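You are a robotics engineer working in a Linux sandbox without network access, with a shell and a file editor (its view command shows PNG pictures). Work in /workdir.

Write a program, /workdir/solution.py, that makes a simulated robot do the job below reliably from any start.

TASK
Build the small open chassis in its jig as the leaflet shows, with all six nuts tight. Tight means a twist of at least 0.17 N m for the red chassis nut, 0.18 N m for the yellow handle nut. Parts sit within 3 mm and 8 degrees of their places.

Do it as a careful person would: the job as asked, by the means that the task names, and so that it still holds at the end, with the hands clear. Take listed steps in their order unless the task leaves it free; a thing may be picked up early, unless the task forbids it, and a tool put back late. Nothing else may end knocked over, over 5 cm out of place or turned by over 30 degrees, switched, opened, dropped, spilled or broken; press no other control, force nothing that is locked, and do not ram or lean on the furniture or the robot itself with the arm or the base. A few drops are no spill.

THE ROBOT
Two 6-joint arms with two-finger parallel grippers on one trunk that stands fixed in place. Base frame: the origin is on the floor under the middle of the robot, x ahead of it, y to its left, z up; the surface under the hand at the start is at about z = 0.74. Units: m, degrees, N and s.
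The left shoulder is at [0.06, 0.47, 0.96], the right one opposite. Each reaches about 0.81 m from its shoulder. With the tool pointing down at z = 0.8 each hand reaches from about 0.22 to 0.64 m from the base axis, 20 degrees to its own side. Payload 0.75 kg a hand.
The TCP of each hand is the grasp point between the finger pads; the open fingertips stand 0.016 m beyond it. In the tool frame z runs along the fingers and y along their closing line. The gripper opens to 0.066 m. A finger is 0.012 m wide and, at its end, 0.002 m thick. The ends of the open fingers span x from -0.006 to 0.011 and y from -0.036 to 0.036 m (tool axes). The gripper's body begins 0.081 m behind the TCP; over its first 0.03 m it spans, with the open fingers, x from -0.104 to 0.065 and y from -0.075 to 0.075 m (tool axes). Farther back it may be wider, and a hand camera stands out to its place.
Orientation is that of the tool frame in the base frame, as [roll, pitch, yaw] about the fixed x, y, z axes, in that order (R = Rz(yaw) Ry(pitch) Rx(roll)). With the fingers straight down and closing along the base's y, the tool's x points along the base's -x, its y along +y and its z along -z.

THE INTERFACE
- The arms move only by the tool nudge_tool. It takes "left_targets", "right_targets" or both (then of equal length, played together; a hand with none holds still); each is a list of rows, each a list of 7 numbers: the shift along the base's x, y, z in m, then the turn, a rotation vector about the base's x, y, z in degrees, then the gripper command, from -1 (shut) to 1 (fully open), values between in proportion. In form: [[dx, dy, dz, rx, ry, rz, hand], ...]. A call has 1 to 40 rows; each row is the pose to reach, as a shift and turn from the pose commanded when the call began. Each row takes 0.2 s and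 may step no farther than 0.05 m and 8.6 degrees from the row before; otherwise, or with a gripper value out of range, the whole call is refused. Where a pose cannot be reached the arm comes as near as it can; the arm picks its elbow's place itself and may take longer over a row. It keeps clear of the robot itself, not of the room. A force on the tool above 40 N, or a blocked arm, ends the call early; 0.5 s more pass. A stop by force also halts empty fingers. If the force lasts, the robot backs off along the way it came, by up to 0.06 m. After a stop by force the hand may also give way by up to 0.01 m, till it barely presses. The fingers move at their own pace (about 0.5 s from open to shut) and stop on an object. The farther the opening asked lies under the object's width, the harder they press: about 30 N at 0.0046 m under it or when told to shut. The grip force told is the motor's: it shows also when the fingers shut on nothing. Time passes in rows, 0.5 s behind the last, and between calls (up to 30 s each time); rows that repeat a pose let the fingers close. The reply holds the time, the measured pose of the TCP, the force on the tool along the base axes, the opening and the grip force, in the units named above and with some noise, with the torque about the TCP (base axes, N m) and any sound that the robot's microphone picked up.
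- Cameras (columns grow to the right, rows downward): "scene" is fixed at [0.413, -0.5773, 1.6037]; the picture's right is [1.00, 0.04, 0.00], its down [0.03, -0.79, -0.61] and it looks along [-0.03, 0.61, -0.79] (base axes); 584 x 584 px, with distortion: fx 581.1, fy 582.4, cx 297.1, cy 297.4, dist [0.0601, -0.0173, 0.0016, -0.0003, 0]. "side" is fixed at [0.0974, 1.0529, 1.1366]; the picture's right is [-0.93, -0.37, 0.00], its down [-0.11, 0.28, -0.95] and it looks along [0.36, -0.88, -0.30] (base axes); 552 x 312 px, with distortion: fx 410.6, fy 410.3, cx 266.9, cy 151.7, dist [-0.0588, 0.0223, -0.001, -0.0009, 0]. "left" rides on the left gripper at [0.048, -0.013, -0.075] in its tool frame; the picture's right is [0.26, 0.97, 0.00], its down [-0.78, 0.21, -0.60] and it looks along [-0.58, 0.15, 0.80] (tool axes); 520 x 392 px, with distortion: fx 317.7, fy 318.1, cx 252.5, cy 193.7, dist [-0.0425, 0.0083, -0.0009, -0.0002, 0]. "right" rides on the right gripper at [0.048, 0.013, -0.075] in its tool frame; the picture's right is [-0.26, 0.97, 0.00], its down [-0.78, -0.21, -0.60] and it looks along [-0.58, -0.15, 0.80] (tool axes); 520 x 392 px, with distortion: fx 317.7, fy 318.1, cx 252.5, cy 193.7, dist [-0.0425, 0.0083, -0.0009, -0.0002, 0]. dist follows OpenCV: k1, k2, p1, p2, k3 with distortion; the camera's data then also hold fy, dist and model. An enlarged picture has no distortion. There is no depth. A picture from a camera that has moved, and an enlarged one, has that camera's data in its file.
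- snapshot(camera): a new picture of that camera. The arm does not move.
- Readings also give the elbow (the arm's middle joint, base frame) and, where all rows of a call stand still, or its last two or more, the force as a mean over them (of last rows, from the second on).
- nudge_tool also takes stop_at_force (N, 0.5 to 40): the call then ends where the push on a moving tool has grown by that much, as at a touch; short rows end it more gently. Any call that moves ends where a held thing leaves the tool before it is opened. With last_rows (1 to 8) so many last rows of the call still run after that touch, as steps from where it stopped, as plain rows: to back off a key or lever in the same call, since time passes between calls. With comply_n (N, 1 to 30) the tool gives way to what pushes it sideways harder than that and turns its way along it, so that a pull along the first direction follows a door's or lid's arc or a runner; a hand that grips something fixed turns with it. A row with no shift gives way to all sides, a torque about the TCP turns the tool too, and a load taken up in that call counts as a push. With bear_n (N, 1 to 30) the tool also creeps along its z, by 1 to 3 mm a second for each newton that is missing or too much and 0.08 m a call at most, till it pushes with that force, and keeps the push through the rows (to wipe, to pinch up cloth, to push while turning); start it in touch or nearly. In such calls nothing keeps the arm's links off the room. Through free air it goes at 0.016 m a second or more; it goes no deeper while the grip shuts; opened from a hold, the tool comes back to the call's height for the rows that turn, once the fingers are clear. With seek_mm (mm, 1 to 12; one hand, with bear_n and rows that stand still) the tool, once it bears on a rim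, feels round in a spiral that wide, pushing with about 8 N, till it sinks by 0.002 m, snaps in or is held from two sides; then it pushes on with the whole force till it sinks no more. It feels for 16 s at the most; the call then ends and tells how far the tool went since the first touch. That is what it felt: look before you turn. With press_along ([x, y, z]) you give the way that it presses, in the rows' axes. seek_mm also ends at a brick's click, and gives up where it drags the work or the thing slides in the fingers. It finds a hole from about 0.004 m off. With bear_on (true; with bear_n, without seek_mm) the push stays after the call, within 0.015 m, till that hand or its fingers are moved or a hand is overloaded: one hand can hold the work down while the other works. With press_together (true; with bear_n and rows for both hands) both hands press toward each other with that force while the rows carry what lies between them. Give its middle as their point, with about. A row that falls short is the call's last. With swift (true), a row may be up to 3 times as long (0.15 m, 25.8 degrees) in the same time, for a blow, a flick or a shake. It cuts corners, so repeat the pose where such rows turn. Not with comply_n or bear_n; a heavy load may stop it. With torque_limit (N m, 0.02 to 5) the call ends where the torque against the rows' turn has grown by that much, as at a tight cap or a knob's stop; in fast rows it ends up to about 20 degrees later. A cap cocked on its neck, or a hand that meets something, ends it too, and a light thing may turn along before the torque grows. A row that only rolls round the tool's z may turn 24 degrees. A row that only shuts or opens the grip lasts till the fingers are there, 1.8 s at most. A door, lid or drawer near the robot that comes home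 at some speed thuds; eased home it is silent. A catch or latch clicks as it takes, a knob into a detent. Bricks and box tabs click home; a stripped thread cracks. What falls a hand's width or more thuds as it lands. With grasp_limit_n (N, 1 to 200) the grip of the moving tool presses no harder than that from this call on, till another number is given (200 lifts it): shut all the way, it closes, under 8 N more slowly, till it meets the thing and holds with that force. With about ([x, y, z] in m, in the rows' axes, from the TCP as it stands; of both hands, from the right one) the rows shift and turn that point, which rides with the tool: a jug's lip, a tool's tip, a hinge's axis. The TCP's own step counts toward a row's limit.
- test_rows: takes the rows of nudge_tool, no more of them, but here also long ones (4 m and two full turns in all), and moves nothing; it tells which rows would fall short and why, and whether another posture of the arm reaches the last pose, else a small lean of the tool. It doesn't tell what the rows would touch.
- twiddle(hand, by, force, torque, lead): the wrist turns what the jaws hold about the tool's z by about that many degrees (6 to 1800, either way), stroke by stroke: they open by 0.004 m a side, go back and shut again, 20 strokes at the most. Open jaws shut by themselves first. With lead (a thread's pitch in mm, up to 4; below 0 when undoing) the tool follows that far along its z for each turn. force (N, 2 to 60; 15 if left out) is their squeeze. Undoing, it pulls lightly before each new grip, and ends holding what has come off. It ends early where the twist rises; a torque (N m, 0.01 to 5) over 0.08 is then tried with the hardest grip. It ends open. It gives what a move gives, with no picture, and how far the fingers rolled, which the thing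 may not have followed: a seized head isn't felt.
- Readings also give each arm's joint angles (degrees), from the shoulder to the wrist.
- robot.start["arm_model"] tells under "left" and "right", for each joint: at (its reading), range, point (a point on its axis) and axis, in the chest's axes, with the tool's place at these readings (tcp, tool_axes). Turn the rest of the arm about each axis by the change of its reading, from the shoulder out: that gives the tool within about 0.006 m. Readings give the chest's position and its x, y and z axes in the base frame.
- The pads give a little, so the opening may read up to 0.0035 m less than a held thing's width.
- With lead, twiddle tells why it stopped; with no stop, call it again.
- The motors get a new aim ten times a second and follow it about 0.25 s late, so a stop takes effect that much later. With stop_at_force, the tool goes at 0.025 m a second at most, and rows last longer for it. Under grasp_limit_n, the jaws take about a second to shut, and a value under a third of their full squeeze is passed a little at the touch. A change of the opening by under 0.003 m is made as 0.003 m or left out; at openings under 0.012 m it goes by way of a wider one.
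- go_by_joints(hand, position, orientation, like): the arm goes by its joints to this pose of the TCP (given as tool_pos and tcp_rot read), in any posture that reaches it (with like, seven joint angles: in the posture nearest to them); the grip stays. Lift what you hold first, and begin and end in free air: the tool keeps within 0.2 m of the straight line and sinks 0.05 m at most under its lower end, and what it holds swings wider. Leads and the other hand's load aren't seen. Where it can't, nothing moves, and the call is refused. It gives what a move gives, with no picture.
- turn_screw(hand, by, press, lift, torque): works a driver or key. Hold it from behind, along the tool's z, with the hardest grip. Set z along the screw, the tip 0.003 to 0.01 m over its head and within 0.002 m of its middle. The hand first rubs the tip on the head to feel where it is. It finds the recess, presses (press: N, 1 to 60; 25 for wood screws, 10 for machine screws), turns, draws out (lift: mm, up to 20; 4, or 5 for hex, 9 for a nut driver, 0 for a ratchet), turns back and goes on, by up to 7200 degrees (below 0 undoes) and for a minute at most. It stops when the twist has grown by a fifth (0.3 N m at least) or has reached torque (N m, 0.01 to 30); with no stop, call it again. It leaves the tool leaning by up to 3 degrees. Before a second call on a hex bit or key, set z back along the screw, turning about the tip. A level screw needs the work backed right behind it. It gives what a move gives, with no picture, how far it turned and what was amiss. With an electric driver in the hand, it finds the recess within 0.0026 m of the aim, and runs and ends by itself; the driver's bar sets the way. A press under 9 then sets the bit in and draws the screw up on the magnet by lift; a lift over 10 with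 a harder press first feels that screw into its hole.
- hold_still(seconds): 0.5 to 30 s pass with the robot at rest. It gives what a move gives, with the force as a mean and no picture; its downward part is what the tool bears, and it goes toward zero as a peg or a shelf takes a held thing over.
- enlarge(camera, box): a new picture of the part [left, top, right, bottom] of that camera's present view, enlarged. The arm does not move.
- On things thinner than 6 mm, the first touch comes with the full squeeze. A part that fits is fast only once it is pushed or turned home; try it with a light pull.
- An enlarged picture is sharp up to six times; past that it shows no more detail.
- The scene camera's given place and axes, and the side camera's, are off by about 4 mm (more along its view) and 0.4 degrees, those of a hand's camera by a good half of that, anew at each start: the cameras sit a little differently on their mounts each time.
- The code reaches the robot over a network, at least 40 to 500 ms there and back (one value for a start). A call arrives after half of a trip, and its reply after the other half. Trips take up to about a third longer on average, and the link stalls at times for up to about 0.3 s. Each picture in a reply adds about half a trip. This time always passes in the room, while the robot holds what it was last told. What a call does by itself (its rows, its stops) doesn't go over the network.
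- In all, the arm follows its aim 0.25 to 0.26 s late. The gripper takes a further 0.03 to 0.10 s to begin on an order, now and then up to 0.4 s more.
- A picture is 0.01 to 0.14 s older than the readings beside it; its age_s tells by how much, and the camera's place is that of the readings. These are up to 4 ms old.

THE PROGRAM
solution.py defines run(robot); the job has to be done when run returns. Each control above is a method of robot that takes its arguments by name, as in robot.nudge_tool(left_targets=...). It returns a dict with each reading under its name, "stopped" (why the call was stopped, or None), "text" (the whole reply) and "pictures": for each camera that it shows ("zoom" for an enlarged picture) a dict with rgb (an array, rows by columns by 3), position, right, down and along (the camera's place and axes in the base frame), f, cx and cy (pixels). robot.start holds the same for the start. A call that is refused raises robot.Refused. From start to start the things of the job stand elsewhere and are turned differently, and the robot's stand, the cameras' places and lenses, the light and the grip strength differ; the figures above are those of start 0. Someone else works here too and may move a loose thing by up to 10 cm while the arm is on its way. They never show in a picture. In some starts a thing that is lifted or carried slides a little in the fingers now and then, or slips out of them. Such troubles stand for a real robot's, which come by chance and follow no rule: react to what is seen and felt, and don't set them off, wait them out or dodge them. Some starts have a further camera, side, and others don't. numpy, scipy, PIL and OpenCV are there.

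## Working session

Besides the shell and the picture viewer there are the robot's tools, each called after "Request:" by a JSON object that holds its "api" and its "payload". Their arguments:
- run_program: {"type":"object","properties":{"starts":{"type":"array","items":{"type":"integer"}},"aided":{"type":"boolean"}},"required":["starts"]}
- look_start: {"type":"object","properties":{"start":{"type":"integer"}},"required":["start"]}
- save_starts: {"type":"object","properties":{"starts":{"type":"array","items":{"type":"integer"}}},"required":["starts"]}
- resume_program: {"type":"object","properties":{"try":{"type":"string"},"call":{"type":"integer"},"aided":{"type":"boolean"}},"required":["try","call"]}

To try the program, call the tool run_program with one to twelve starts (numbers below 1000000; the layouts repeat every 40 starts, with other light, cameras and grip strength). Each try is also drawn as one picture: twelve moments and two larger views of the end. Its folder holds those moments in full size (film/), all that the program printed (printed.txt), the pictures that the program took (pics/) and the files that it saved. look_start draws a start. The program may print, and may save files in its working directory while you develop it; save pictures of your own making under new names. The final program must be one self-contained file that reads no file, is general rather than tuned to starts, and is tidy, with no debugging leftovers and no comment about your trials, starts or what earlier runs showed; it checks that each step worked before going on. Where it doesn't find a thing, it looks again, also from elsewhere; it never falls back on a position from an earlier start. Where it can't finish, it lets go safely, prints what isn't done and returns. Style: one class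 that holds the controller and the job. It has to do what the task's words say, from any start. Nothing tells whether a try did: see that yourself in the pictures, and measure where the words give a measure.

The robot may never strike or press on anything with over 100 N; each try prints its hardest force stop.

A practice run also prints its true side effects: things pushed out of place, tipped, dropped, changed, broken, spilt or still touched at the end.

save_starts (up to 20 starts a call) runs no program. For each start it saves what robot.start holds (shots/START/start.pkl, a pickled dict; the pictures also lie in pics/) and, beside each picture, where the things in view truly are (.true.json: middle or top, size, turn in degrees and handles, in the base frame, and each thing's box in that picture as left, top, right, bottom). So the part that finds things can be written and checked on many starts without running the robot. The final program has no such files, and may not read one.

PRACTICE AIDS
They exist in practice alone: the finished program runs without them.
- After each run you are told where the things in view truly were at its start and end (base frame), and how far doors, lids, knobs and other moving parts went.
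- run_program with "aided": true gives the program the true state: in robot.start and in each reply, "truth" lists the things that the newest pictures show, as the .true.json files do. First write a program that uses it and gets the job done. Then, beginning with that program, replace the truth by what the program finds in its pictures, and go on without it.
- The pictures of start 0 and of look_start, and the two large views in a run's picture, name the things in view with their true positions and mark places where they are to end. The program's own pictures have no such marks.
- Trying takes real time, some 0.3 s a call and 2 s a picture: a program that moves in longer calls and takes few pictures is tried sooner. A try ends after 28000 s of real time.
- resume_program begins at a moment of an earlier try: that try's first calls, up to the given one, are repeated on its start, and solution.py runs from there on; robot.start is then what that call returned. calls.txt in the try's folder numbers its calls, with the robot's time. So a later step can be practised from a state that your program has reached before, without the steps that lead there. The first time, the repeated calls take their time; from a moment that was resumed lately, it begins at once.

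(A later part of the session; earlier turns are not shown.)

```bash
cd /workdir && cat src/f2b_survey.py src/f5_nuts.py src/f6_job.py
```

```text
    # ------------------------------------------------------------ finding the parts

    def missing(self, name):
        return len(KINDS[name].places) - sum(part.kind == name for part in self.parts)

    def placed(self, name=None):
        return [part for part in self.standing() if part.place is not None and name in (None, part.kind)]

    def loose(self, name=None):
        return [part for part in self.standing() if part.place is None and name in (None, part.kind)]

    def open_places(self, name):
        return [place for place in KINDS[name].places if not any(part.place is place for part in self.placed(name))]

    def forget(self, part):
        self.parts = [other for other in self.parts if other is not part]

    def over_jig(self, points):
        return (np.abs(apply(inverse(self.jig.pose), points)[..., :2]) < [0.09, 0.125]).all(-1)

    def table_spots(self, step):
        return apply(self.jig.pose, level_grid(np.arange(-0.225, 0.305, step), np.arange(-0.53, 0.53, step)))

    def masks(self, *left_out):
        """The known things, a little larger than they are, so that they hide their own edges from a search."""
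        return [self.leaflet] + [Record(shape=part.shape, pose=part.pose, blur=1.5 * MM) for part in self.standing(*left_out)]

    def candidates(self, view, spots, toppled):
        """Where the view suggests that missing parts are; toppled ones may lie any way up, and on what is built."""
        spots = spots[in_picture(view, project(view, spots)[0], -60)]
        if not len(spots):
            return []
        maps, over = search_maps(view, view.f / np.median(project(view, spots)[1])), self.over_jig(spots)
        tops = [JIG_TOP] + [top for name, top in SHELVES if self.placed(name)]
        levels = [spots[~over]] + [spots[over] + EZ * top * MM for top in tops if toppled]
        solids = world_solids([self.leaflet, *view.screens, *self.standing()])
        found = [part for name, kind in KINDS.items() if self.missing(name) for rest in kind.rests[:None if toppled else 1]
                 for level in levels for part in search(view, maps, name, rest, level, solids, self.missing(name) + 2)]
        for part in found:
            fit_edges([view], [part], [(part, part.pose, on_table(3 * MM, 4 * DEG))], [self.leaflet], 1.2 * MM)
        return [part for part in found if part.match > 0.4]

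    def place_of(self, part):
        """The open place that a part sits in, or None; a nut may still have to be run down."""
        kind = KINDS[part.kind]
        for place in self.open_places(part.kind):
            off = inverse(self.jig.pose @ place) @ part.pose
            if (norm(off[:2, 3]) < 4.5 * MM and -SEATED < off[2, 3] < (NUT_RUN + MM if kind.nut else SEATED)
                    and tilt_of(off) < 6 * DEG and abs(wrap(yaw_of(off), 2 * np.pi / kind.turns)) < 7.6 * DEG):
                return place
        return None

    def adopt(self, candidates, views, least=FOUND):
        """Takes the candidates that the views agree on for parts, the surest first; they then explain their edges.
        In doubt, a part stands upright."""
        distinct = []
        for part in sorted(candidates, key=lambda part: -part.match * part.seen / (part.seen + 20)):
            if all(other.kind != part.kind or norm(core_of(other) - core_of(part)) > 8 * MM
                   or norm(other.pose[:3, 2] - part.pose[:3, 2]) > 0.1 for other in distinct):
                part.worth, part.judged = np.inf, None
                distinct.append(part)
        while distinct:
            part = distinct.pop(int(np.argmax([part.worth for part in distinct])))
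            if (not self.missing(part.kind) or overlaps(part, [self.leaflet] + self.loose())
                    or self.place_of(part) is None and overlaps(part, self.placed(), pegged=True)):
                continue
            if part.judged == len(self.parts):
                part.place = self.place_of(part)
                self.parts.append(part)
                continue
            match = agreement(views, part, self.masks())
            part.worth, part.judged = match - 0.04 * (tilt_of(part.pose) > DEG) - 0.04 * is_toppled(part), len(self.parts)
            if match > least:
                distinct.append(part)

    def covered(self, part):
        """Whether a later part is built on over this one, which then cannot have left its place."""
        def spots(body):
            return apply(body.pose, np.vstack([KINDS[body.kind].holes, KINDS[body.kind].pegs]))[:, :2]
        return part.place is not None and any(norm(spots(part)[:, None] - spots(other)).min() < 5 * MM
                                              for other in self.placed() if other.place[2, 3] > part.place[2, 3])

    def doubt_parts(self, parts, views):
        """Forgets those of the parts that the views should show plainly but do not."""
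        for part in parts:
            others, matches = [self.leaflet] + self.standing(part), []
            for view in views:
                shown = len(visible_samples(view, part, world_solids([part, *others, *view.screens])).pick)
                if (view.f * MM / norm(view.eye.pose[:3, 3] - part.pose[:3, 3]) > 0.7
                        and shown > max(20, 0.6 * len(visible_samples(boundless(view), part, world_solids([part])).pick))):
                    matches.append(agreement([view], part, others, 4 * MM))
            if matches and (max(matches) if part.place is None else np.mean(matches)) < MATCHED:
                self.forget(part)

    def in_sight(self, view, spots):
        solids = world_solids([self.leaflet, *view.screens])
        return np.all([in_picture(view, project(view, points)[0], 10) & ~hidden(points, view.eye.pose[:3, 3], solids)
                       for points in (spots, spots + EZ * 0.05)], axis=0)

    def look_round(self, camera, spot, span=0.16):
        return self.look(camera, spot + span * level_grid((-1, 1), (-1, 1)) + EZ * 0.03, 0.02)

    def overlook(self, spot, spots, wanted):
        """Takes a hand's camera to where it sees most of the wanted spots, and returns its view."""
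        arm = min(self.arms.values(), key=lambda arm: (arm.held is not None, norm(arm.base[:3, 3] - spot)))
        self.park(self.other(arm))

        def worth(q):
            lens, eye = self.lenses[arm.hand], Record(pose=self.tool_at(arm, q) @ arm.mount)
            view = Record(eye=eye, f=lens.f, centre=lens.centre, rgb=lens.rgb, screens=self.arm_bodies(arm, q, FULL_GAP))
            return (wanted * np.minimum(0.4 / norm(spots - eye.pose[:3, 3]), 1) ** 4) @ self.in_sight(view, spots)
        postures = sorted(self.viewpoints(arm, spot, (0.3, 0.38)), key=worth, reverse=True)
        q = next((q for q in postures[:8] if self.route(arm, q)), None)
        if q is not None:
            self.travel(arm, q, FULL_GAP)
        return self.look_round(arm.hand, spot)

    def survey(self, focus=None):
        """Looks from ever new places till every part is found. A focus is where something went wrong."""
        spots, fine = self.table_spots(0.02), self.table_spots(2.5 * MM)
        if focus is None:
            wanted = 1.0 - self.over_jig(spots)
            tiles = [apply(self.jig.pose, [x, side * y, 0]) for side in (-1, 1) for x, y in ((-0.07, 0.14), (-0.09, 0.4), (0.16, 0.38))]
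            fresh = [self.look_round("scene", tile) for tile in tiles]
        else:
            focus = np.r_[focus[:2], TABLE]
            wanted = 0.02 + np.exp(-(norm(spots - focus) / 0.12) ** 2)
            fresh = [self.overlook(focus, spots, wanted)] + [self.look_round(camera, focus) for camera in self.eyes]
        wanted[hidden(spots - EZ * MM, self.leaflet.pose[:3, 3] + EZ * 10, world_solids([self.leaflet]))] = 0
        views, found = [], []
        for count in range(12):
            views += fresh
            self.doubt_parts([part for part in self.standing() if not self.covered(part)], fresh)
            toppled = focus is not None or count > 5
            for view in fresh:
                wanted[self.in_sight(view, spots)] *= 0.2
                found += self.candidates(view, fine, toppled)
            self.adopt(found + (self.askew(found, views) if toppled else []), views, FOUND - 0.01 * count)
            if not any(self.missing(name) for name in KINDS):
                return
            spot = spots[(np.exp(-(norm(spots[:, None] - spots) / 0.08) ** 2) @ wanted).argmax()]
            fresh = [self.overlook(spot, spots, wanted), self.look_round("scene", spot)]
            wanted *= 1 - 0.5 * np.exp(-(norm(spots - spot) / 0.1) ** 2)

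    def askew(self, found, views):
        """Further candidates: those found and those at the next open places, set free to shift and tilt."""
        guesses = [part for part in found if self.missing(part.kind)]
        guesses += [new_body(name, raised(self.jig.pose @ place, height)) for name in KINDS if self.missing(name)
                    for place in self.open_places(name) for height in np.arange(0, KINDS[name].depth + 5 * MM, 6 * MM)]
        parts = [new_body(guess.kind, guess.pose) for guess in guesses]
        for part in parts:
            fit_edges(views, [part], [(part, part.pose, in_space(5 * MM, 8 * DEG))], self.masks(), 5 * MM)
        return [part for part in parts if part.match > 0.4]


    # ------------------------------------------------------------ turning nuts

    @staticmethod
    def nut_tools(centre, lean, yaws):
        """Tool poses round a nut whose underside is at the centre; an upright tool only rolls from one to the next."""
        pad = np.array([3.5 * np.sin(lean), 0, 13]) * MM
        return [pose(centre + EZ * NUT_GRIP - turn @ pad, turn) for turn in (tool_turn(yaw, lean) for yaw in yaws)]

    def best_strokes(self, nut):
        """The hand, the lean and the clockwise run of yaws for turning a nut: from one of its flats to the next if that
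        can be, then with room to spare, without raising the shoulder, and as long as can be. What has failed counts for less.
        A stretched arm jitters, so the long strokes of an upright hand need a well bent elbow."""
        seat, scene, step = (self.jig.pose @ nut.place)[:3, 3], self.scene(nut), 2 * DEG
        gap, yaws, best = KINDS[nut.kind].holds[0].width + 7 * MM, -step * np.arange(180), Record(worth=10 * DEG, arm=None)
        for arm, lean in itertools.product(self.arms.values(), np.array([0, *range(10, 61, 5)]) * DEG):
            tools = self.nut_tools(seat + EZ * 3 * MM, lean, yaws)
            q = np.array([self.joints_to(arm, tool) for tool in tools])
            q_above = self.rough_joints(arm, np.array([backed(tool, 0.035) for tool in tools]))
            elbow = np.minimum(q[:, 2] - (33 if lean else 46) * DEG, q_above[:, 2] - 26 * DEG)
            room, change = np.minimum(leeway(q) - 2 * DEG, elbow / 3) / DEG * MM, q - np.roll(q, 1, 0)
            room[np.abs(change).max(1) > 3 * step] = 0
            for k in np.nonzero(room > 0)[0]:
                room[k] = min(room[k], clearance(self.hand_bodies(arm, tools[k], gap), scene) - 2 * MM)
            for margin, sinking in itertools.product(np.array([0, 1, 2, 3]) * MM, (True, False)):
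                tight = np.nonzero(np.tile((room <= margin) | sinking & (change[:, 1] < -0.01 * DEG), 2))[0]
                k = np.diff(tight).argmax()
                span = (tight[k + 1] - tight[k] - 2) * step
                worth = min(span, FLAT) + margin / MM * 0.8 * DEG + 0.02 * span - 0.05 * lean + 3 * DEG * sinking
                worth -= 8 * DEG * nut.tries.count((arm.hand, lean))
                if worth > best.worth:
                    best = Record(worth=worth, arm=arm, lean=lean, gap=gap, start=-step * (tight[k] + 1), span=span)
        if best.arm is None:
            raise RuntimeError(f"no hand can turn the {KINDS[nut.kind].title}")
        spare = best.span % FLAT if best.span > FLAT else 0
        best.start, best.span = best.start - spare / 2, best.span - spare
        best.lead = PITCH * max(best.span, FLAT) / (2 * np.pi)
        return best

    def swing(self, strokes, centre, first, last, learn=0.0):
        """Turns the hand about a nut from one angle of the stroke to another; tells the twist felt against it.
        While the fingers grip, the shoulder bears down on the nut, lest the hand's jitter lift a foot out of its pocket."""
        arm, swift = strokes.arm, bool(strokes.lean == 0 and abs(last - first) > 2 * FLAT)
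        angles = first + np.sign(last - first) * paced(abs(last - first), (21 if swift else 7.6) * DEG)
        path = [self.joints_to(arm, tool) + BEARING * (arm.grip == -1)
                for tool in self.nut_tools(centre, strokes.lean, strokes.start - angles)]
        self.follow(arm, path + path[-1:], learn=learn, swift=swift)
        return arm.torque[2]

    def let_go(self, strokes):
        """Opens the fingers from a nut, still half bearing on it."""
        strokes.arm.grip = grip_for(strokes.gap)
        self.play(strokes.arm, [strokes.arm.aim - BEARING / 2] * 2)

    def swing_back(self, strokes, centre):
        self.let_go(strokes)
        self.swing(strokes, centre, strokes.span, 0, learn=0.2)
        self.close_in(strokes.arm, *self.nut_tools(centre, strokes.lean, [strokes.start]), 3.5 * MM)

    def line_up(self, strokes, nut, angle):
        """Measures the nut and brings the open fingers round it, at an angle of the stroke."""
        self.measure(strokes.arm, nut, self.jig.pose @ nut.place)
        self.close_in(strokes.arm, *self.nut_tools(nut.pose[:3, 3], strokes.lean, [strokes.start - angle]), 2.2 * MM)

    def nut_height(self, nut):
        return nut.pose[2, 3] - (self.jig.pose @ nut.place)[2, 3]

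    def run_down(self, strokes, nut):
        """Spins a nut down its thread with a light grip till it is nearly seated or sinks no more."""
        stalls = 0
        while stalls < 3:
            height = self.nut_height(nut)
            count = int(min(height - 0.6 * len(nut.tries) * MM, 2 * MM) / strokes.lead)
            if count < 1:
                return
            for _ in range(count):
                self.set_gap(strokes.arm, 0, rows=1, grasp_limit_n=RUNNING_GRIP)
                self.swing(strokes, nut.pose[:3, 3], 0, strokes.span)
                if strokes.arm.gap < 0.75 * KINDS[nut.kind].holds[0].width:
                    raise RuntimeError(f"the fingers have slipped off the {KINDS[nut.kind].title}")
                nut.pose = raised(nut.pose, -0.8 * strokes.lead)
                self.swing_back(strokes, nut.pose[:3, 3])
            self.line_up(strokes, nut, 0)
            if height - self.nut_height(nut) < 0.3 * count * strokes.lead:
                if self.nut_height(nut) < SEATED:
                    return
                stalls += 1
                self.shake_down(strokes, nut)

    def shake_down(self, strokes, nut):
        """Wriggles a nut while bearing on it, so that it finds its thread, and a lifted foot its pocket."""
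        arm, centre = strokes.arm, pose(nut.pose[:3, 3])
        self.set_gap(arm, 0, rows=3, grasp_limit_n=200)
        self.wriggle(arm, inverse(arm.tool) @ centre, raised(centre, -5 * MM), 0.05, 4 * MM)
        self.let_go(strokes)
        self.line_up(strokes, nut, 0)

    def pull_tight(self, strokes, nut):
        """Turns a nut on in small steps with the hardest grip, till the twist beyond the joints' friction is ample,
        or the nut forces the fingers apart, or it has held against several strokes. Tells whether it came to that."""
        arm, centre, held = strokes.arm, nut.pose[:3, 3], 0
        steps = list(itertools.pairwise(np.linspace(0, strokes.span, int(strokes.span / (7.6 * DEG)) + 2)))
        friction = max(self.swing(strokes, centre, first, last) for first, last in steps[:6])
        self.swing(strokes, centre, steps[:6][-1][1], 0)
        for _ in range(int((self.nut_height(nut) + 0.8 * MM) / PITCH * 2 * np.pi / strokes.span) + 1):
            self.set_gap(arm, 0, rows=3, grasp_limit_n=200)
            least, most = arm.gap, 0
            for first, last in steps:
                twist = self.swing(strokes, centre, first, last) - friction
                least, most = min(least, arm.gap), max(most, twist)
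                if twist > AMPLE_TWIST or (twist > FELT_TWIST and arm.gap > least + 0.6 * MM):
                    return True
                if arm.gap < 0.8 * KINDS[nut.kind].holds[0].width:
                    return False
            held += most > FELT_TWIST
            if held == 4:
                return True
            nut.pose = raised(nut.pose, -np.clip(self.nut_height(nut), 0, 0.8 * strokes.lead))
            centre = nut.pose[:3, 3]
            self.swing_back(strokes, centre)
        return False

    def tighten(self, nut):
        """Comes down on the nut in mid stroke, where there is most room, rehearses the stroke, and turns the nut tight."""
        strokes, seat = self.best_strokes(nut), self.jig.pose @ nut.place
        arm, self.focus, middle = strokes.arm, seat[:3, 3], strokes.span / 2
        nut.tries = nut.tries + [(arm.hand, strokes.lean)]
        self.park(self.other(arm))
        tool = self.nut_tools(nut.pose[:3, 3], strokes.lean, [strokes.start - middle])[0]
        self.travel(arm, self.joints_to(arm, backed(tool, 0.035)), strokes.gap)
        self.line_up(strokes, nut, middle)
        for first, last in itertools.pairwise((middle, 0, strokes.span, 0)):
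            self.swing(strokes, nut.pose[:3, 3], first, last, learn=0.3)
        self.line_up(strokes, nut, 0)
        self.run_down(strokes, nut)
        resisted = self.pull_tight(strokes, nut)
        self.let_go(strokes)
        self.withdraw(arm)
        self.measure(arm, nut, seat)
        nut.tight = resisted and self.nut_height(nut) < min(0.7 + 0.5 * len(nut.tries), 2.5) * MM
        if not nut.tight:
            raise RuntimeError(f"the {KINDS[nut.kind].title} has not come tight")
    # ------------------------------------------------------------ the leaflet's steps

    def prepare(self):
        """Finds the jig and the leaflet, measures cameras and arms against the jig, and finds the parts."""
        for arm in self.arms.values():
            self.take_aim(arm)
            self.calibrate_mount(arm)
        for k, camera in itertools.product(range(4), self.eyes):
            for arm in self.arms.values():
                arm.parking = self.parkings(arm)[k]
                self.follow(arm, sweep([arm.q, arm.parking]), learn=0.2)
            self.jig = self.find_jig(camera)
            if self.jig.match > MATCHED:
                break
        else:
            raise RuntimeError("the jig is not in sight")
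        self.leaflet = new_body("leaflet", self.jig.pose @ pose([0.12, 0, 0]))
        self.calibrate_eyes()
        self.find_leaflet()
        for arm in self.arms.values():
            self.calibrate_arm(arm)
            self.park(arm)
        self.survey()
        self.prepared = True

    def take_stock(self):
        """After a setback: frees and lifts the hands, and looks at what has become of the parts."""
        focus = self.focus
        for arm in self.arms.values():
            if arm.held and not self.holds(arm):
                focus = arm.tool[:3, 3]
                self.forget(arm.held)
                arm.held = None
        for arm in self.arms.values():
            if not arm.held and arm.grip < -0.99:
                self.set_gap(arm, arm.gap + 2 * OPEN_PLAY, rows=3)
            if self.lowest(arm, arm.q) < CRUISE - 0.01:
                self.rise(arm, CRUISE - self.lowest(arm, arm.q))
        if not any(arm.held for arm in self.arms.values()):
            self.survey(focus)

    def inspect(self, name):
        """Ends a step of the leaflet: with the hands out of the way, the fixed cameras must show the topmost parts in place."""
        for arm in self.arms.values():
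            self.park(arm)
        self.inspected.add(name)
        self.focus, count = self.jig.pose[:3, 3], len(self.parts)
        topmost = [part for part in self.placed() if not self.covered(part)]
        self.doubt_parts(topmost, [self.look(camera, [box_corners(part) for part in topmost]) for camera in self.eyes])
        if len(self.parts) < count:
            raise RuntimeError("a part is no longer in its place")

    def next_step(self):
        """Does what comes next by the leaflet, and tells whether there was anything to do."""
        holders = [arm for arm in self.arms.values() if arm.held]
        slack = [part for part in self.placed() if KINDS[part.kind].nut and not part.tight]
        name = next((name for name in KINDS if self.open_places(name) or name not in self.inspected), None)
        if holders:
            self.deliver(holders[0])
        elif slack:
            self.tighten(slack[0])
        elif name and not self.open_places(name):
            self.inspect(name)
        elif name and not self.loose(name):
            raise RuntimeError(f"a {KINDS[name].title} is not to be found")
        elif name:
            carry = self.plan(name)
            self.shun(carry, 1)
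            self.pick(carry)
        return bool(holders or slack or name)

    def build(self):
        """Works through the steps, taking stock after each setback, and ends with free hands."""
        idle, done = 0, 0
        while idle < 24:
            try:
                if not self.prepared:
                    self.prepare()
                elif self.upset:
                    self.take_stock()
                elif not self.next_step():
                    break
                self.upset = False
            except (RuntimeError, ValueError, self.robot.Refused) as setback:
                self.report(setback)
                self.upset = True
            progress = sum(1 + part.tight for part in self.placed())
            idle, done = (0, progress) if progress > done else (idle + 1, done)
        self.leave()

    def report(self, setback):
        print(f"Setback: {setback}")

    def leave(self):
        """Puts down what is still held, takes the hands away, and says what is not done."""
        for arm in self.arms.values():
            try:
                if arm.held:
                    arm.carry.tries = 3
                    self.deliver(arm)
                if self.prepared:
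                    self.park(arm)
            except (RuntimeError, ValueError, self.robot.Refused) as setback:
                self.report(setback)
        undone = [f"{len(self.open_places(name))} x {kind.title} not in place" for name, kind in KINDS.items() if self.open_places(name)]
        undone += [f"{KINDS[part.kind].title} not tight" for part in self.placed() if KINDS[part.kind].nut and not part.tight]
        print("Not done: " + "; ".join(undone) if undone else "The chassis is built and its six nuts are tight.")


def run(robot):
    ChassisBuilder(robot).build()
```

```bash
cd /workdir && cat src/f4_handling.py
```

```text
    # ------------------------------------------------------------ travelling

    def lowest(self, arm, q):
        """How far over the table the hand and its load are in a posture."""
        gripper, camera, _, _, *load = self.moving_bodies(arm, q)
        return min(apply(body.pose, body.shape.cloud)[:, 2].min() for body in (gripper, camera, *load)) - TABLE

    def route(self, arm, goal):
        """A path that leads up, across over the tops of all loose parts, and down to a posture; None if none is clear."""
        scene = obstacles(self.furniture() + self.standing() + self.moving_bodies(self.other(arm), self.other(arm).q))
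        needs = [max(CRUISE - self.lowest(arm, q), 0) for q in (arm.q, goal)]
        routes = []
        for first, last, fold in itertools.product((0, 0.04, 0.08, 0.16), (0, 0.04, 0.08, 0.16), (0, 0.35, 0.7, 1)):
            up, down = hoist(arm.q, needs[0] + first), hoist(goal, needs[1] + last)[::-1]
            routes.append((up, [up[-1], folded(up[-1], fold), folded(down[0], fold), down[0]], down))
        routes.sort(key=lambda legs: leg_lengths(sum(legs, [])).sum())
        for room, (up, across, down) in itertools.product((14 * MM, 6 * MM), routes):
            postures = sweep(across, 0.02)
            postures = [postures[k] for k in np.argsort(np.arange(len(postures)) * 0.618034 % 1)]
            if all(leeway(q) > -2 * DEG and self.lowest(arm, q) > CRUISE - 0.01
                   and clearance(self.moving_bodies(arm, q), scene, 0.02) > room for q in postures):
                return [q for leg in (up, across, down) if leg_lengths(leg).sum() > MM for q in sweep(leg)] + [goal]
        return None

    def travel(self, arm, goal, gap=None):
        """Goes to a posture, and there sets the fingers to a gap."""
        arm.base = moved(arm.shoulder, arm.errors[6:12])
        self.update_tool(arm)
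        path = self.route(arm, goal)
        if path is None:
            raise RuntimeError(f"the {arm.hand} arm finds no clear way")
        self.follow(arm, path, learn=0.2)
        self.expect(arm, self.tool_at(arm, goal), 0.02)
        if gap is not None and abs(gap - arm.gap) > 2 * MM:
            self.set_gap(arm, gap)

    def parkings(self, arm):
        """Folded postures out of the way; those first that hide least of the table's middle from the fixed cameras."""
        middle = level_grid(np.arange(0.3, 0.66, 0.03), np.arange(-0.24, 0.3, 0.03)) + EZ * (TABLE + 0.05)
        postures = [np.array([np.sign(arm.base[1, 3]) * swing, -35, 125, 0, 80, 0]) * DEG for swing in (60, 90, 30, 0)]
        return sorted(postures, key=lambda q: sum(hidden(middle, eye.pose[:3, 3], world_solids(self.arm_bodies(arm, q))).sum()
                                                  for eye in self.eyes.values()))

    def park(self, arm):
        if np.abs(arm.q - arm.parking).max() > 5 * DEG:
            self.travel(arm, arm.parking)

    # ------------------------------------------------------------ measuring

    def fit(self, views, movers, start=3 * MM):
        """Fits the views' eyes, what is built so far, and the movers, each of which comes with its doubt."""
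        built = [part for part in self.placed() if not any(part is body for body, _ in movers)]
        movers = movers + [(part, on_table(0.5 * MM, 0.6 * DEG)) for part in built]
        bodies = [body for body, _ in movers]
        priors = [(thing, thing.pose, doubt) for thing, doubt in movers + [(view.eye, view.eye.doubt) for view in views]]
        return fit_edges(views, [self.jig] + bodies, priors, [self.leaflet] + self.standing(*bodies), start)

    def correct(self, arm, eye):
        """Sets the arm's whole frame off so that its camera is where it was measured; this holds nearby."""
        held = arm.held and arm.held.pose
        arm.base = eye.pose @ inverse(self.tool_at(arm, eye.q) @ arm.mount) @ arm.base
        if arm.held:
            arm.grasp = inverse(self.tool_at(arm, eye.q)) @ held
        self.update_tool(arm)

    def confirm(self, arm, part):
        """Finds a part anew from above it, since it or its neighbours may have been moved."""
        before, spots = part.pose, self.table_spots(2.5 * MM)
        views = [self.look(arm.hand), self.look_round("scene", core_of(part), 0.13)]
        self.doubt_parts(self.loose(), views)
        self.forget(part)
        guesses = [new_body(part.kind, before) for _ in range(2)]
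        for view, guess in zip(views, guesses):
            fit_edges([view], [guess], [(guess, before, lying_doubt(part, 8 * MM, 8 * DEG))], self.masks(), 5 * MM)
        found = [guess for guess in guesses if guess.match > MATCHED]
        for view in views:
            found += self.candidates(view, spots[norm(spots - before[:3, 3] * [1, 1, 0] - EZ * TABLE) < 0.13], False)
        known = len(self.parts)
        self.adopt(found, views, MATCHED + 0.06)
        near = [new for new in self.parts[known:] if new.kind == part.kind and norm((new.pose - before)[:3, 3]) < 12 * MM]
        if not near:
            raise RuntimeError(f"the {KINDS[part.kind].title} is not where it was")
        self.forget(near[0])
        self.parts.append(part)
        part.pose = min(near[0].pose @ like_turns(part.kind), key=lambda turned: norm(difference(turned, before)[3:]))

    def locate(self, arm, part, start):
        """Measures a loose part and its neighbours with the hand's own camera."""
        view = self.look(arm.hand, box_corners(part), 0.012 + start)
        near = [other for other in self.loose() if other is not part and in_picture(view, project(view, box_corners(other))[0]).any()]
        movers = [(part, lying_doubt(part, 2 * start, 6 * DEG))] + [(other, on_table(3 * MM, 3 * DEG)) for other in near]
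        self.fit([view], movers, start)
        self.correct(arm, view.eye)
        if part.match < 0.3:
            raise RuntimeError(f"the hand's camera does not see the {KINDS[part.kind].title}")

    def sight_part(self, arm, part, doubt):
        """Measures the hand's camera against a part that the other hand holds."""
        view = self.look(arm.hand, box_corners(part), doubt + 0.01)
        expected, eyes = view.eye.pose, []
        for shift in (-0.5, 0, 0.5):
            view.eye = Record(pose=expected @ pose(EZ * shift * doubt), q=arm.q)
            aim_roughly(view, part, doubt)
            fit_edges([view], [part], [(view.eye, view.eye.pose, in_space(doubt / 2, 3 * DEG))], start=4 * MM)
            eyes.append(view.eye)
        eye = max(eyes, key=lambda eye: eye.match)
        if eye.match < 0.35:
            raise RuntimeError(f"the {arm.hand} hand's camera does not see the {KINDS[part.kind].title}")
        self.correct(arm, eye)

    def measure(self, arm, part, goal, thorough=False):
        """Measures a part in or at the hand against the jig and what is built in it, with every camera that sees it.
        Where it is not found at once, or if asked to be thorough, it also tries slips in the fingers."""
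        points, before = np.vstack([box_corners(part), box_corners(new_body(part.kind, goal))]), part.pose
        views = [self.look(camera, points, 0.03) for camera in (arm.hand, *self.eyes)]
        self.fit(views, [(part, in_space(2 * MM, 2 * DEG))])
        if arm.held and (thorough or part.match < 0.5):
            tips = arm.tool @ pose(FINGERTIP)
            slips = [new_body(part.kind, tips @ pose(np.array([x, 0, z]) * MM, rot_y(tilt * DEG)) @ inverse(tips) @ before)
                     for x, z, tilt in itertools.product((-16, -8, 0, 8, 16), (-8, 0, 8), (-24, -12, 0, 12, 24))]
            for slip in slips:
                fit_edges(views, [slip], [(slip, slip.pose, in_space(4 * MM, 6 * DEG))], self.masks(), 4 * MM)
            part.pose = max([part, *slips], key=lambda body: body.match * body.seen / (body.seen + 20)).pose
            self.fit(views, [(part, in_space(2 * MM, 2 * DEG))], 2 * MM)
        if part.match < 0.35:
            part.pose = before
            raise RuntimeError(f"the cameras do not see the {KINDS[part.kind].title} where it should be")
        self.correct(arm, views[0].eye)
        for eye in self.eyes.values():
            eye.doubt = eye.covariance + in_space(0.1 * MM, 0.005 * DEG)

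    def seat_for(self, name, nominal):
        """A nominal seat, shifted and turned onto the pegs as they stand."""
        holes = apply(nominal, KINDS[name].holes)
        pegs = [(peg, part) for part in self.placed() for peg in apply(part.pose, KINDS[part.kind].pegs)]
        mates = [min(pegs, key=lambda peg: norm((peg[0] - hole)[:2])) for hole in holes] if name != "foot" else []
        if not mates:
            return nominal
        ends = np.array([peg for peg, _ in mates])
        heading = np.arctan2(*(ends[-1] - ends[0])[1::-1]) if len(ends) > 1 else yaw_of(mates[0][1].pose)
        turn = 0 if KINDS[name].nut else wrap(heading - yaw_of(nominal), np.pi / 2)
        return moved(nominal, np.r_[(ends - holes).mean(0)[:2], 0, 0, 0, turn])

    def home_for(self, name, nominal):
        """Where a part is to end. A second rail is set off like the first, so that their pegs keep their distance."""
        kind, across = KINDS[name], nominal[:3, 1]
        twins = self.placed(name) if len(kind.holes) > 1 and len(kind.pegs) else []
        return pose(1.3 * across * sum(across @ (twin.pose - self.jig.pose @ twin.place)[:3, 3] for twin in twins)) @ nominal

    @staticmethod
    def height_over(part, seat):
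        """How far the higher of the part's holes is over its seat."""
        return apply(part.pose, KINDS[part.kind].holes)[:, 2].max() - seat[2, 3]

    # ------------------------------------------------------------ taking and leaving

    def pick(self, carry):
        arm, part = carry.arm, carry.source.part
        self.park(self.other(arm))
        self.focus, grasp, tips = core_of(part), inverse(part.pose) @ carry.take, pose(FINGERTIP)
        gap, q = carry.width + 2 * carry.source.play, self.joints_to(arm, carry.take)
        postures = sorted(self.viewpoints(arm, self.focus, (0.22, 0.27, 0.33)), key=lambda other: leg_lengths([q, other])[0])
        self.travel(arm, next((other for other in postures[:6] if self.route(arm, other)), hoist(q, CRUISE)[-1]), FULL_GAP)
        self.confirm(arm, part)
        if (clearance(self.hand_bodies(arm, part.pose @ grasp, gap), self.scene(part)) < 0
                or leeway(self.joints_to(arm, part.pose @ grasp)) < -DEG):
            raise RuntimeError(f"the {KINDS[part.kind].title} cannot be taken as planned")
        self.set_gap(arm, gap)
        self.travel(arm, self.joints_to(arm, backed(part.pose @ grasp, 0.048)))
        self.locate(arm, part, 4 * MM)
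        goal = part.pose @ grasp @ tips
        self.move(arm, backed(part.pose @ grasp, 0.033), raised(part.pose @ grasp, 5 * MM), step=0.012)
        self.expect(arm, raised(part.pose @ grasp, 5 * MM), 6 * MM)
        self.settle(arm, tips, goal, 0.02, 1.2 * MM)
        self.dip(arm, tips, goal[2, 3] + 0.5 * MM)
        self.seize(carry, grasp)
        self.rise(arm, 0.03)

    def seize(self, carry, grasp):
        """Shuts the fingers on a part; the grasp is the tool's pose as planned, in the part's frame."""
        arm, part = carry.arm, carry.source.part
        self.set_gap(arm, 0, rows=4, grasp_limit_n=200)
        if not carry.width - 4 * MM < arm.gap < carry.width + 3 * MM:
            raise RuntimeError(f"the fingers did not close on the {KINDS[part.kind].title}")
        centred = inverse(arm.tool) @ part.pose
        centred[1, 3] -= apply(centred, grasp[:3, 3])[1]
        arm.held, arm.grasp, arm.carry = part, centred, carry

    def hand_over(self, giver, carry):
        """Passes the held part to the other hand, whose camera finds it first. The empty hand then backs away."""
        part, taker, grasp = giver.held, carry.arm, inverse(carry.source.where) @ carry.take
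        self.travel(giver, carry.source.posture)
        self.set_gap(taker, carry.width + 2 * OPEN_PLAY)
        self.travel(taker, self.joints_to(taker, part.pose @ grasp @ STAND_OFF))
        try:
            for share, doubt in ((0.5, 0.025), (0, 8 * MM)):
                self.sight_part(taker, part, doubt)
                self.close_in(taker, between(part.pose @ grasp, part.pose @ grasp @ STAND_OFF, share), 2 * MM)
            self.seize(carry, grasp)
            giver.held = None
        finally:
            empty, width = (giver, giver.carry.width) if taker.held else (taker, carry.width)
            self.set_gap(empty, width + 2 * OPEN_PLAY, rows=3)
            self.move(empty, empty.tool @ STAND_OFF, step=0.012)

    def deliver(self, arm):
        """Takes the held part to its place, or to a spot on the table; if it is held so that neither can be done, the other
        hand takes it over."""
        part, rests = arm.held, KINDS[arm.held.kind].rests
        self.park(self.other(arm))
        landing = self.landing(arm, rests[:1])
        arm.carry.tries += 1
        if landing is None and arm.carry.tries < 4:
            self.rise(arm, max(CRUISE - self.lowest(arm, arm.q), 0.01))
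            self.measure(arm, part, part.pose, True)
            carry = self.meeting(arm)
            if carry:
                return self.hand_over(arm, carry)
        landing = landing or self.landing(arm, rests)
        if landing is None:
            raise RuntimeError(f"the {KINDS[part.kind].title} cannot be put down anywhere")
        if landing.place is None:
            self.put_down(arm, landing.goal)
        else:
            self.insert(arm, landing.goal)
        if arm.carry.tries == 1:
            self.shun(arm.carry, -1)

    def put_down(self, arm, goal):
        self.travel(arm, self.joints_to(arm, raised(goal, 0.015) @ inverse(arm.grasp)))
        with contextlib.suppress(RuntimeError):
            self.measure(arm, arm.held, goal)
        self.move(arm, raised(goal, 4 * MM) @ inverse(arm.grasp), raised(goal, -1.5 * MM) @ inverse(arm.grasp), step=4 * MM)
        part = self.release(arm, goal)
        self.locate(arm, part, 4 * MM)

    def insert(self, arm, nominal):
        """Sets the held part over its pegs or pocket, sees that it has entered, and lowers it onto its seat."""
        part, kind = arm.held, KINDS[arm.held.kind]
        self.travel(arm, self.joints_to(arm, raised(nominal, kind.depth + 0.012) @ inverse(arm.grasp)))
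        self.measure(arm, part, nominal, arm.carry.tries > 1)
        for attempt, probe in enumerate(PROBES):
            if self.enter(arm, nominal, probe, attempt > 0):
                break
            self.move(arm, raised(arm.tool, 8 * MM), step=4 * MM)
            self.measure(arm, part, nominal, attempt == 1)
        else:
            raise RuntimeError(f"the {kind.title} does not enter its place")
        seat = self.seat_for(part.kind, nominal)
        self.push_home(arm, raised(seat, NUT_RUN - 1.5 * MM) if kind.nut else self.home_for(part.kind, nominal))
        self.release(arm, raised(seat, NUT_RUN - 2 * MM) if kind.nut else seat)
        self.measure(arm, part, seat)
        part.place, part.tight, part.tries = self.place_of(part), False, []
        if part.place is None:
            raise RuntimeError(f"the {kind.title} has not stayed in its place")
        part.pose = pose([*part.pose[:2, 3], (part.pose if kind.nut else seat)[2, 3]], rot_z(yaw_of(part.pose)))

    def enter(self, arm, nominal, probe, rubbing):
        """Lines the held part up just over its pegs, or by a probe's offset beside them, dips it, and may rub it about on
        their tips. Tells whether it has entered."""
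        part, kind = arm.held, KINDS[arm.held.kind]
        for count in range(4):
            tips, before = raised(self.seat_for(part.kind, nominal), kind.depth), part.pose
            self.settle(arm, arm.grasp, pose(probe) @ tips, kind.lever, 0.35 * MM)
            if count and norm(difference(part.pose, before) * [1, 1, 1, 0.1, 0.1, 0.1]) < 3 * MM:
                break
            self.measure(arm, part, nominal)
        for depth in (3 * MM, 5 * MM):
            self.dip(arm, arm.grasp, tips[2, 3] - depth)
            self.measure(arm, part, nominal)
            if not -ENTERED < self.height_over(part, tips) < -0.4 * MM:
                break
        if rubbing and self.height_over(part, tips) > -ENTERED:
            self.wriggle(arm, arm.grasp, raised(tips, -5 * MM), kind.lever, 2 * MM)
            self.measure(arm, part, nominal)
        return self.height_over(part, tips) < -ENTERED

    def push_home(self, arm, home):
        """Slides the held part down its pegs; where it catches, it is wriggled and pressed ever harder."""
        part, kind = arm.held, KINDS[arm.held.kind]
        for attempt in range(6):
            height, effort = self.height_over(part, home), min(attempt, 3) * MM
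            if height > 1.2 * MM:
                if attempt:
                    self.wriggle(arm, arm.grasp, raised(home, height - 2 * MM - effort), kind.lever, effort)
                self.move(arm, raised(home, -1.5 * MM - effort) @ inverse(arm.grasp), step=6 * MM)
                self.measure(arm, part, home)
            if self.height_over(part, home) <= 1.2 * MM + 0.3 * effort:
                return
        raise RuntimeError(f"the {kind.title} does not go down onto its seat")

    def release(self, arm, where):
        """Lets go of the held part, which is to stay where it is said to be, and lifts the hand off it."""
        part, arm.held = arm.held, None
        part.pose, self.focus = where, where[:3, 3]
        self.set_gap(arm, arm.carry.width + 2 * RELEASE_PLAY, rows=3)
        self.withdraw(arm)
        return part
```

```bash
cd /workdir && cat lg.sh st.py; grep -n "PLAN red" runs/036_start170/log.txt; grep -n SETBACK runs/036_start170/log.txt | cut -c1-220
```

```text
#!/bin/bash
# lg.sh run from to : compact log
awk -v a=${2:-0} -v b=${3:-99999} '$1>=a && $1<=b' runs/$1/log.txt | grep -v "DUMP\|travel\|  fit[0-9]\|TEXT.*allow a turn" | sed 's/  */ /g' | cut -c1-${4:-150}
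import sys,cv2,numpy as np
d=sys.argv[1]; ims=[cv2.imread(f'runs/{d}/fit{int(k):03d}.jpg') for k in sys.argv[2:]]
w=max(i.shape[1] for i in ims); ims=[np.pad(i,((0,0),(0,w-i.shape[1]),(0,0))) for i in ims]
cv2.imwrite('/tmp/v.png',np.vstack(ims))
246: 535   925s PLAN red right cost 1.0 w 24.0 tip [0.0 0.0 8.1] lean 25 from [113.9 -343.0 -0.0 -0.0 0.0 29.1] to [59.7 -90.2 62.5 0.0 0.0 0.0]  0.0s
297: 821  1413s PLAN red right cost 0.2 w 24.0 tip [0.0 0.0 6.4] lean 5 from [18.5 -403.6 -0.0 -0.0 0.0 43.5] to [-60.3 -89.8 62.5 0.0 0.0 0.0]  0.0s
348: 992  1696s PLAN red right cost 0.1 w 24.0 tip [0.0 0.0 6.0] lean 0 from [-33.3 -374.2 -0.0 -0.0 0.0 50.7] to [-170.2 -59.5 -0.0 0.0 0.0 0.0] relay 4.2s
362:1016  1753s PLAN red left cost 0.1 w 24.0 tip [0.0 0.0 6.0] lean 0 from [-171.2 -59.2 -0.0 -0.0 -0.0 90.4] to [60.3 89.8 62.6 0.0 0.0 0.0]  0.1s
410:1169  2001s PLAN red right cost 3.8 w 24.0 tip [0.0 0.0 9.8] lean 50 from [203.5 -261.6 0.0 -0.0 0.0 43.5] to [-59.7 90.2 62.6 0.0 0.0 0.0]  2.0s
452:1254  2207s PLAN red left cost 2.2 w 24.0 tip [0.0 0.0 6.4] lean 5 from [-110.6 128.8 -4.3 -0.8 -0.3 20.1] to [-59.7 90.2 62.6 0.0 0.0 0.0]  0.3s
74: 205   409s SETBACK RuntimeError('the fingers did not close on the foot') < next_step:2352 next_step:2199 pick:2313 pick:1865 seize:1873
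84: 224   496s SETBACK RuntimeError('the foot is not where it was') < next_step:2352 next_step:2199 pick:2313 pick:1853 confirm:1771
445:1243  2161s SETBACK RuntimeError('the cameras do not see the red nut where it should be') < next_step:2352 next_step:2189 deliver:2315 deliver:1914 insert:1941 measure:2301 measure:1816
500:1458  2506s SETBACK RuntimeError('the red nut has not come tight') < next_step:2352 next_step:2191 tighten:2335 tighten:2130
519:1526  2624s SETBACK RuntimeError('the red nut has not come tight') < next_step:2352 next_step:2191 tighten:2335 tighten:2130
537:1560  2693s SETBACK RuntimeError('the red nut has not come tight') < next_step:2352 next_step:2191 tighten:2335 tighten:2130
555:1594  2763s SETBACK RuntimeError('the red nut has not come tight') < next_step:2352 next_step:2191 tighten:2335 tighten:2130
573:1626  2815s SETBACK RuntimeError('the red nut has not come tight') < next_step:2352 next_step:2191 tighten:2335 tighten:2130
591:1658  2867s SETBACK RuntimeError('the red nut has not come tight') < next_step:2352 next_step:2191 tighten:2335 tighten:2130
```

```bash
cd /workdir && cat src/f3_planning.py
```

```text
    # ------------------------------------------------------------ planning

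    def furniture(self):
        return [new_body("stand", np.eye(4)), new_body("bench", self.jig.pose), self.jig, self.leaflet]

    def standing(self, *left_out):
        """The parts that stand on the table or in the jig."""
        left_out = [*left_out, *(arm.held for arm in self.arms.values())]
        return [part for part in self.parts if not any(part is other for other in left_out)]

    def scene(self, *left_out):
        return obstacles(self.furniture() + self.standing(*left_out))

    def hand_bodies(self, arm, tool, gap):
        return [Record(shape=shape, pose=tool, blur=0) for shape in (draw_gripper(round(gap / MM)), CAMERA_SHAPES[arm.hand])]

    def moving_bodies(self, arm, q):
        """The arm with what it holds."""
        bodies = self.arm_bodies(arm, q)
        return bodies + ([new_body(arm.held.kind, bodies[0].pose @ arm.grasp)] if arm.held else [])

    def rough_joints(self, arm, tools):
        return joints_for(inverse(arm.base) @ tools) - arm.errors[:6]

    def reach_costs(self, arm, tools, rise):
        """The strain of reaching tool poses from above; fingers that do not close along the level add to it."""
        above = tools.copy()
        above[..., 2, 3] += rise
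        q, q_above = self.rough_joints(arm, tools), self.rough_joints(arm, above)
        costs = np.maximum(strain(q), strain(q_above)) + 100 * rise * tools[..., 2, 1] ** 2
        return np.where(np.abs(q - q_above).max(-1) < 60 * DEG, costs, np.inf)

    def new_stop(self, grasps, where, rise, play, scene, cost=0.0, place=None, part=None):
        """A spot where a part is taken or left, with the open fingers' play on each side.
        It knows the tool's pose for each grasp and each like way of turning the part there."""
        tools = where @ like_turns(grasps.name) @ grasps.poses[:, None]
        return Record(grasps=grasps, where=where, play=play, scene=scene, cost=cost, place=place, part=part, known={},
                      tools=tools, reach={hand: self.reach_costs(arm, tools, rise) for hand, arm in self.arms.items()})

    def source_stop(self, part, play):
        return self.new_stop(grasps_for(part.kind, is_toppled(part)), part.pose, 0.1, play, self.scene(part), part=part)

    def best_turn(self, stop, hand, grasp):
        """The cost and the tool pose of the best way to use a grasp at a stop, crowding counted in."""
        if (hand, grasp) not in stop.known:
            best, costs = (np.inf, None), stop.reach[hand][grasp]
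            for turn in np.argsort(costs):
                if costs[turn] >= best[0]:
                    break
                tool, gap = stop.tools[grasp, turn], stop.grasps.widths[grasp] + 2 * stop.play
                room = clearance(self.hand_bodies(self.arms[hand], tool, gap), stop.scene, 8 * MM)
                cost = costs[turn] + 0.4 * (8 * MM / room - 1) ** 1.5 if room > LEAST_ROOM else np.inf
                best = min(best, (cost, tool), key=lambda option: option[0])
            stop.known[hand, grasp] = best
        return stop.known[hand, grasp]

    def grasp_cost(self, grasps, hand, grasp, extra=0):
        """How awkward a grasp is, with an extra that stays on it; infinite if the part itself is in the gripper's way."""
        key = grasps.name, grasps.toppled, hand, grasp
        if key not in self.grasp_costs:
            hands = self.hand_bodies(self.arms[hand], grasps.poses[grasp], grasps.widths[grasp] + 8 * MM)
            room = clearance(hands, obstacles([new_body(grasps.name, np.eye(4))]))
            self.grasp_costs[key] = grasps.costs[grasp] + (0 if room > 3.5 * MM else 3 if room > 0.3 * MM else np.inf)
        self.grasp_costs[key] += extra
        return self.grasp_costs[key]

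    def shun(self, carry, extra):
        """Makes a grasp and those like it dearer, as they stay unless it works out."""
        for grasp, tool in enumerate(carry.source.grasps.poses):
            if norm(difference(tool, carry.grasp) * [1, 1, 1, 0.1, 0.1, 0.1]) < 0.022:
                self.grasp_cost(carry.source.grasps, carry.arm.hand, grasp, extra)

    def best_carry(self, sources, targets, bound=np.inf):
        """The cheapest way for one hand to take a part from a source to a target, or None."""
        options, best = [], None
        for source, target, hand in itertools.product(sources, targets, HANDS):
            least = source.grasps.costs + source.reach[hand].min(1) + target.reach[hand].min(1) + source.cost + target.cost
            options += [(least[grasp], source, target, hand, grasp) for grasp in np.nonzero(least < bound)[0]]
        for least, source, target, hand, grasp in sorted(options, key=lambda option: option[0]):
            if least >= bound:
                break
            cost = self.grasp_cost(source.grasps, hand, grasp) + source.cost + target.cost
            for stop in (source, target):
                cost += self.best_turn(stop, hand, grasp)[0] if cost < bound else 0
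            if cost < bound:
                bound = cost
                best = Record(cost=cost, arm=self.arms[hand], source=source, target=target, grasp=source.grasps.poses[grasp],
                              width=source.grasps.widths[grasp], take=source.known[hand, grasp][1], tries=0)
        return best

    def place_stop(self, grasps, place, scene):
        return self.new_stop(grasps, self.jig.pose @ place, KINDS[grasps.name].depth + 0.03, RELEASE_PLAY, scene, place=place)

    def free_stops(self, part, grasps, rest=None):
        """Stops on the table, clear of everything, where a part can be put down, upright or in another resting pose.
        Half of them lie where both hands reach best, the others are spread out."""
        rest = rest or KINDS[part.kind].rests[0]
        around, scene = obstacles([self.jig, self.leaflet] + self.standing(part)), self.scene(part)
        yaws, options = np.arange(0, 360 / rest.turns, 22.5) * DEG, []
        for spot, yaw in itertools.product(level_grid(np.arange(-0.19, 0.1, 0.02), np.arange(-0.42, 0.43, 0.02)), yaws):
            body = new_body(part.kind, self.jig.pose @ pose(spot, rot_z(yaw)) @ rest.pose)
            corners = apply(inverse(self.jig.pose), box_corners(body))
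            if corners[:, 0].min() > -0.215 and np.abs(corners[:, 1]).max() < 0.51:
                options.append(body)
        central = sorted(options, key=lambda body: body.pose[0, 3] + 1.5 * abs(body.pose[1, 3]))
        spread = [options[k] for k in np.argsort(np.arange(len(options)) * 0.618034 % 1)]
        stops = []
        for bodies in (central, spread):
            rooms = ((body, clearance([body], around, 25 * MM)) for body in bodies)
            for body, room in itertools.islice((pair for pair in rooms if pair[1] > 10 * MM), 40):
                stops.append(self.new_stop(grasps, body.pose, 0.1, OPEN_PLAY, scene, 0.5 * (25 * MM / room - 1)))
        return stops

    def best_chain(self, sources, target):
        """The first carry of the cheapest way from a source to a target: direct, or by way of a rest on the table."""
        best = self.best_carry(sources, [target])
        bound = best.cost if best else np.inf
        for source in sources if bound > RELAY_COST else []:
            for stop in self.free_stops(source.part, source.grasps):
                second = self.best_carry([stop], [target], bound - RELAY_COST)
                first = second and self.best_carry([source], [stop], bound - RELAY_COST - second.cost)
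                if first:
                    best, bound = first, first.cost + second.cost + RELAY_COST
        return best

    def carries(self, name):
        """Next carries for a kind of part, or None where one cannot be done: toward its places, else lifting a toppled one
        to set it up again, else to a free spot, else taking a neighbour out of the way.
        What lies on the jig goes first, and so do the places farthest off."""
        on_jig = [part for part in self.loose(name) if self.over_jig(core_of(part))]
        parts = on_jig or self.loose(name)
        for play in (OPEN_PLAY, RELEASE_PLAY):
            sources = [self.source_stop(part, play) for part in parts if not is_toppled(part)]
            for place in sorted(self.open_places(name), key=self.remoteness, reverse=True):
                yield self.best_chain(sources, self.place_stop(grasps_for(name), place, self.scene(*on_jig)))
            for source in (self.source_stop(part, play) for part in parts if is_toppled(part)):
                yield self.best_carry([source], [source])
            for source in sources:
                yield self.best_carry([source], self.free_stops(source.part, source.grasps))
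        for spot in (core_of(parts[0]), self.jig.pose[:3, 3]):
            for other in sorted(self.loose(), key=lambda other: norm(core_of(other) - spot))[:4]:
                source = self.source_stop(other, OPEN_PLAY)
                stops = [stop for stop in self.free_stops(other, source.grasps) if norm(stop.where[:3, 3] - spot) > 0.2]
                yield self.best_carry([source], [source] if is_toppled(other) else stops)

    def plan(self, name):
        carry = next(filter(None, self.carries(name)), None)
        if carry is None:
            raise RuntimeError(f"no hand can get at a {KINDS[name].title}")
        return carry

    def remoteness(self, place):
        return min(norm(arm.base[:2, 3] - (self.jig.pose @ place)[:2, 3]) for arm in self.arms.values())

    def landing(self, arm, rests):
        """The place for the held part and its pose there: as planned if the grasp as it now is allows, else in one of the
        rests on the table, else None. The fingers are judged a little drawn back, since their tips may be flush with the
        part's underside."""
        part, carry = arm.held, arm.carry
        grasp = pose(EZ * 3.5 * MM) @ arm.grasp
        grasps = Record(name=part.kind, poses=inverse(grasp)[None], widths=[carry.width])

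        def options():
            if carry.target.place is not None and carry.tries < 3:
                yield [self.place_stop(grasps, carry.target.place, self.scene())]
            if carry.target.place is None and carry.target is not carry.source:
                yield [self.new_stop(grasps, carry.target.where, 0.1, RELEASE_PLAY, self.scene())]
            for rest in rests:
                yield self.free_stops(part, grasps, rest)
        for stops in options():
            stop = min(stops, key=lambda stop: stop.cost + self.best_turn(stop, arm.hand, 0)[0], default=None)
            if stop and stop.known[arm.hand, 0][1] is not None:
                return Record(place=stop.place, goal=stop.known[arm.hand, 0][1] @ grasp)
        return None

    def meeting(self, giver):
        """The other hand's way to take a held part from its top, high between the shoulders, or None.
        It comes with the posture in which the part is offered."""
        part, taker, best = giver.held, self.other(giver), None
        heading, scene = -np.sign(giver.base[1, 3]) * 90, self.scene()
        for height, yaw, lean, roll in itertools.product((0.26, 0.38), (-30, 0, 30), (30, 45, 60, 75, 90), (-90, 0, 90, 180)):
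            turn = tool_turn((heading + yaw) * DEG, lean * DEG) @ rot_z(roll * DEG)
            tool = pose([self.jig.pose[0, 3] - 0.13, 0, TABLE + height], turn)
            q = self.joints_to(giver, tool)
            cost = strain(q) + strain(self.joints_to(giver, tool @ STAND_OFF)) + height
            if cost < 3 and clearance(self.moving_bodies(giver, q), scene, 0.04) > 0.03:
                stop = self.new_stop(grasps_for(part.kind), tool @ giver.grasp, 0, OPEN_PLAY,
                                     obstacles(self.furniture() + self.arm_bodies(giver, q)), cost / 2, part=part)
                stop.reach[giver.hand] += np.inf
                stop.reach[taker.hand] += self.reach_costs(taker, stop.tools @ STAND_OFF, 0)
                stop.posture = q
                carry = self.best_carry([stop], [stop], best.cost if best else np.inf)
                if carry and clearance(self.arm_bodies(taker, self.joints_to(taker, carry.take))[2:], stop.scene, 0.04) > 0.03:
                    best = carry
        return best
```

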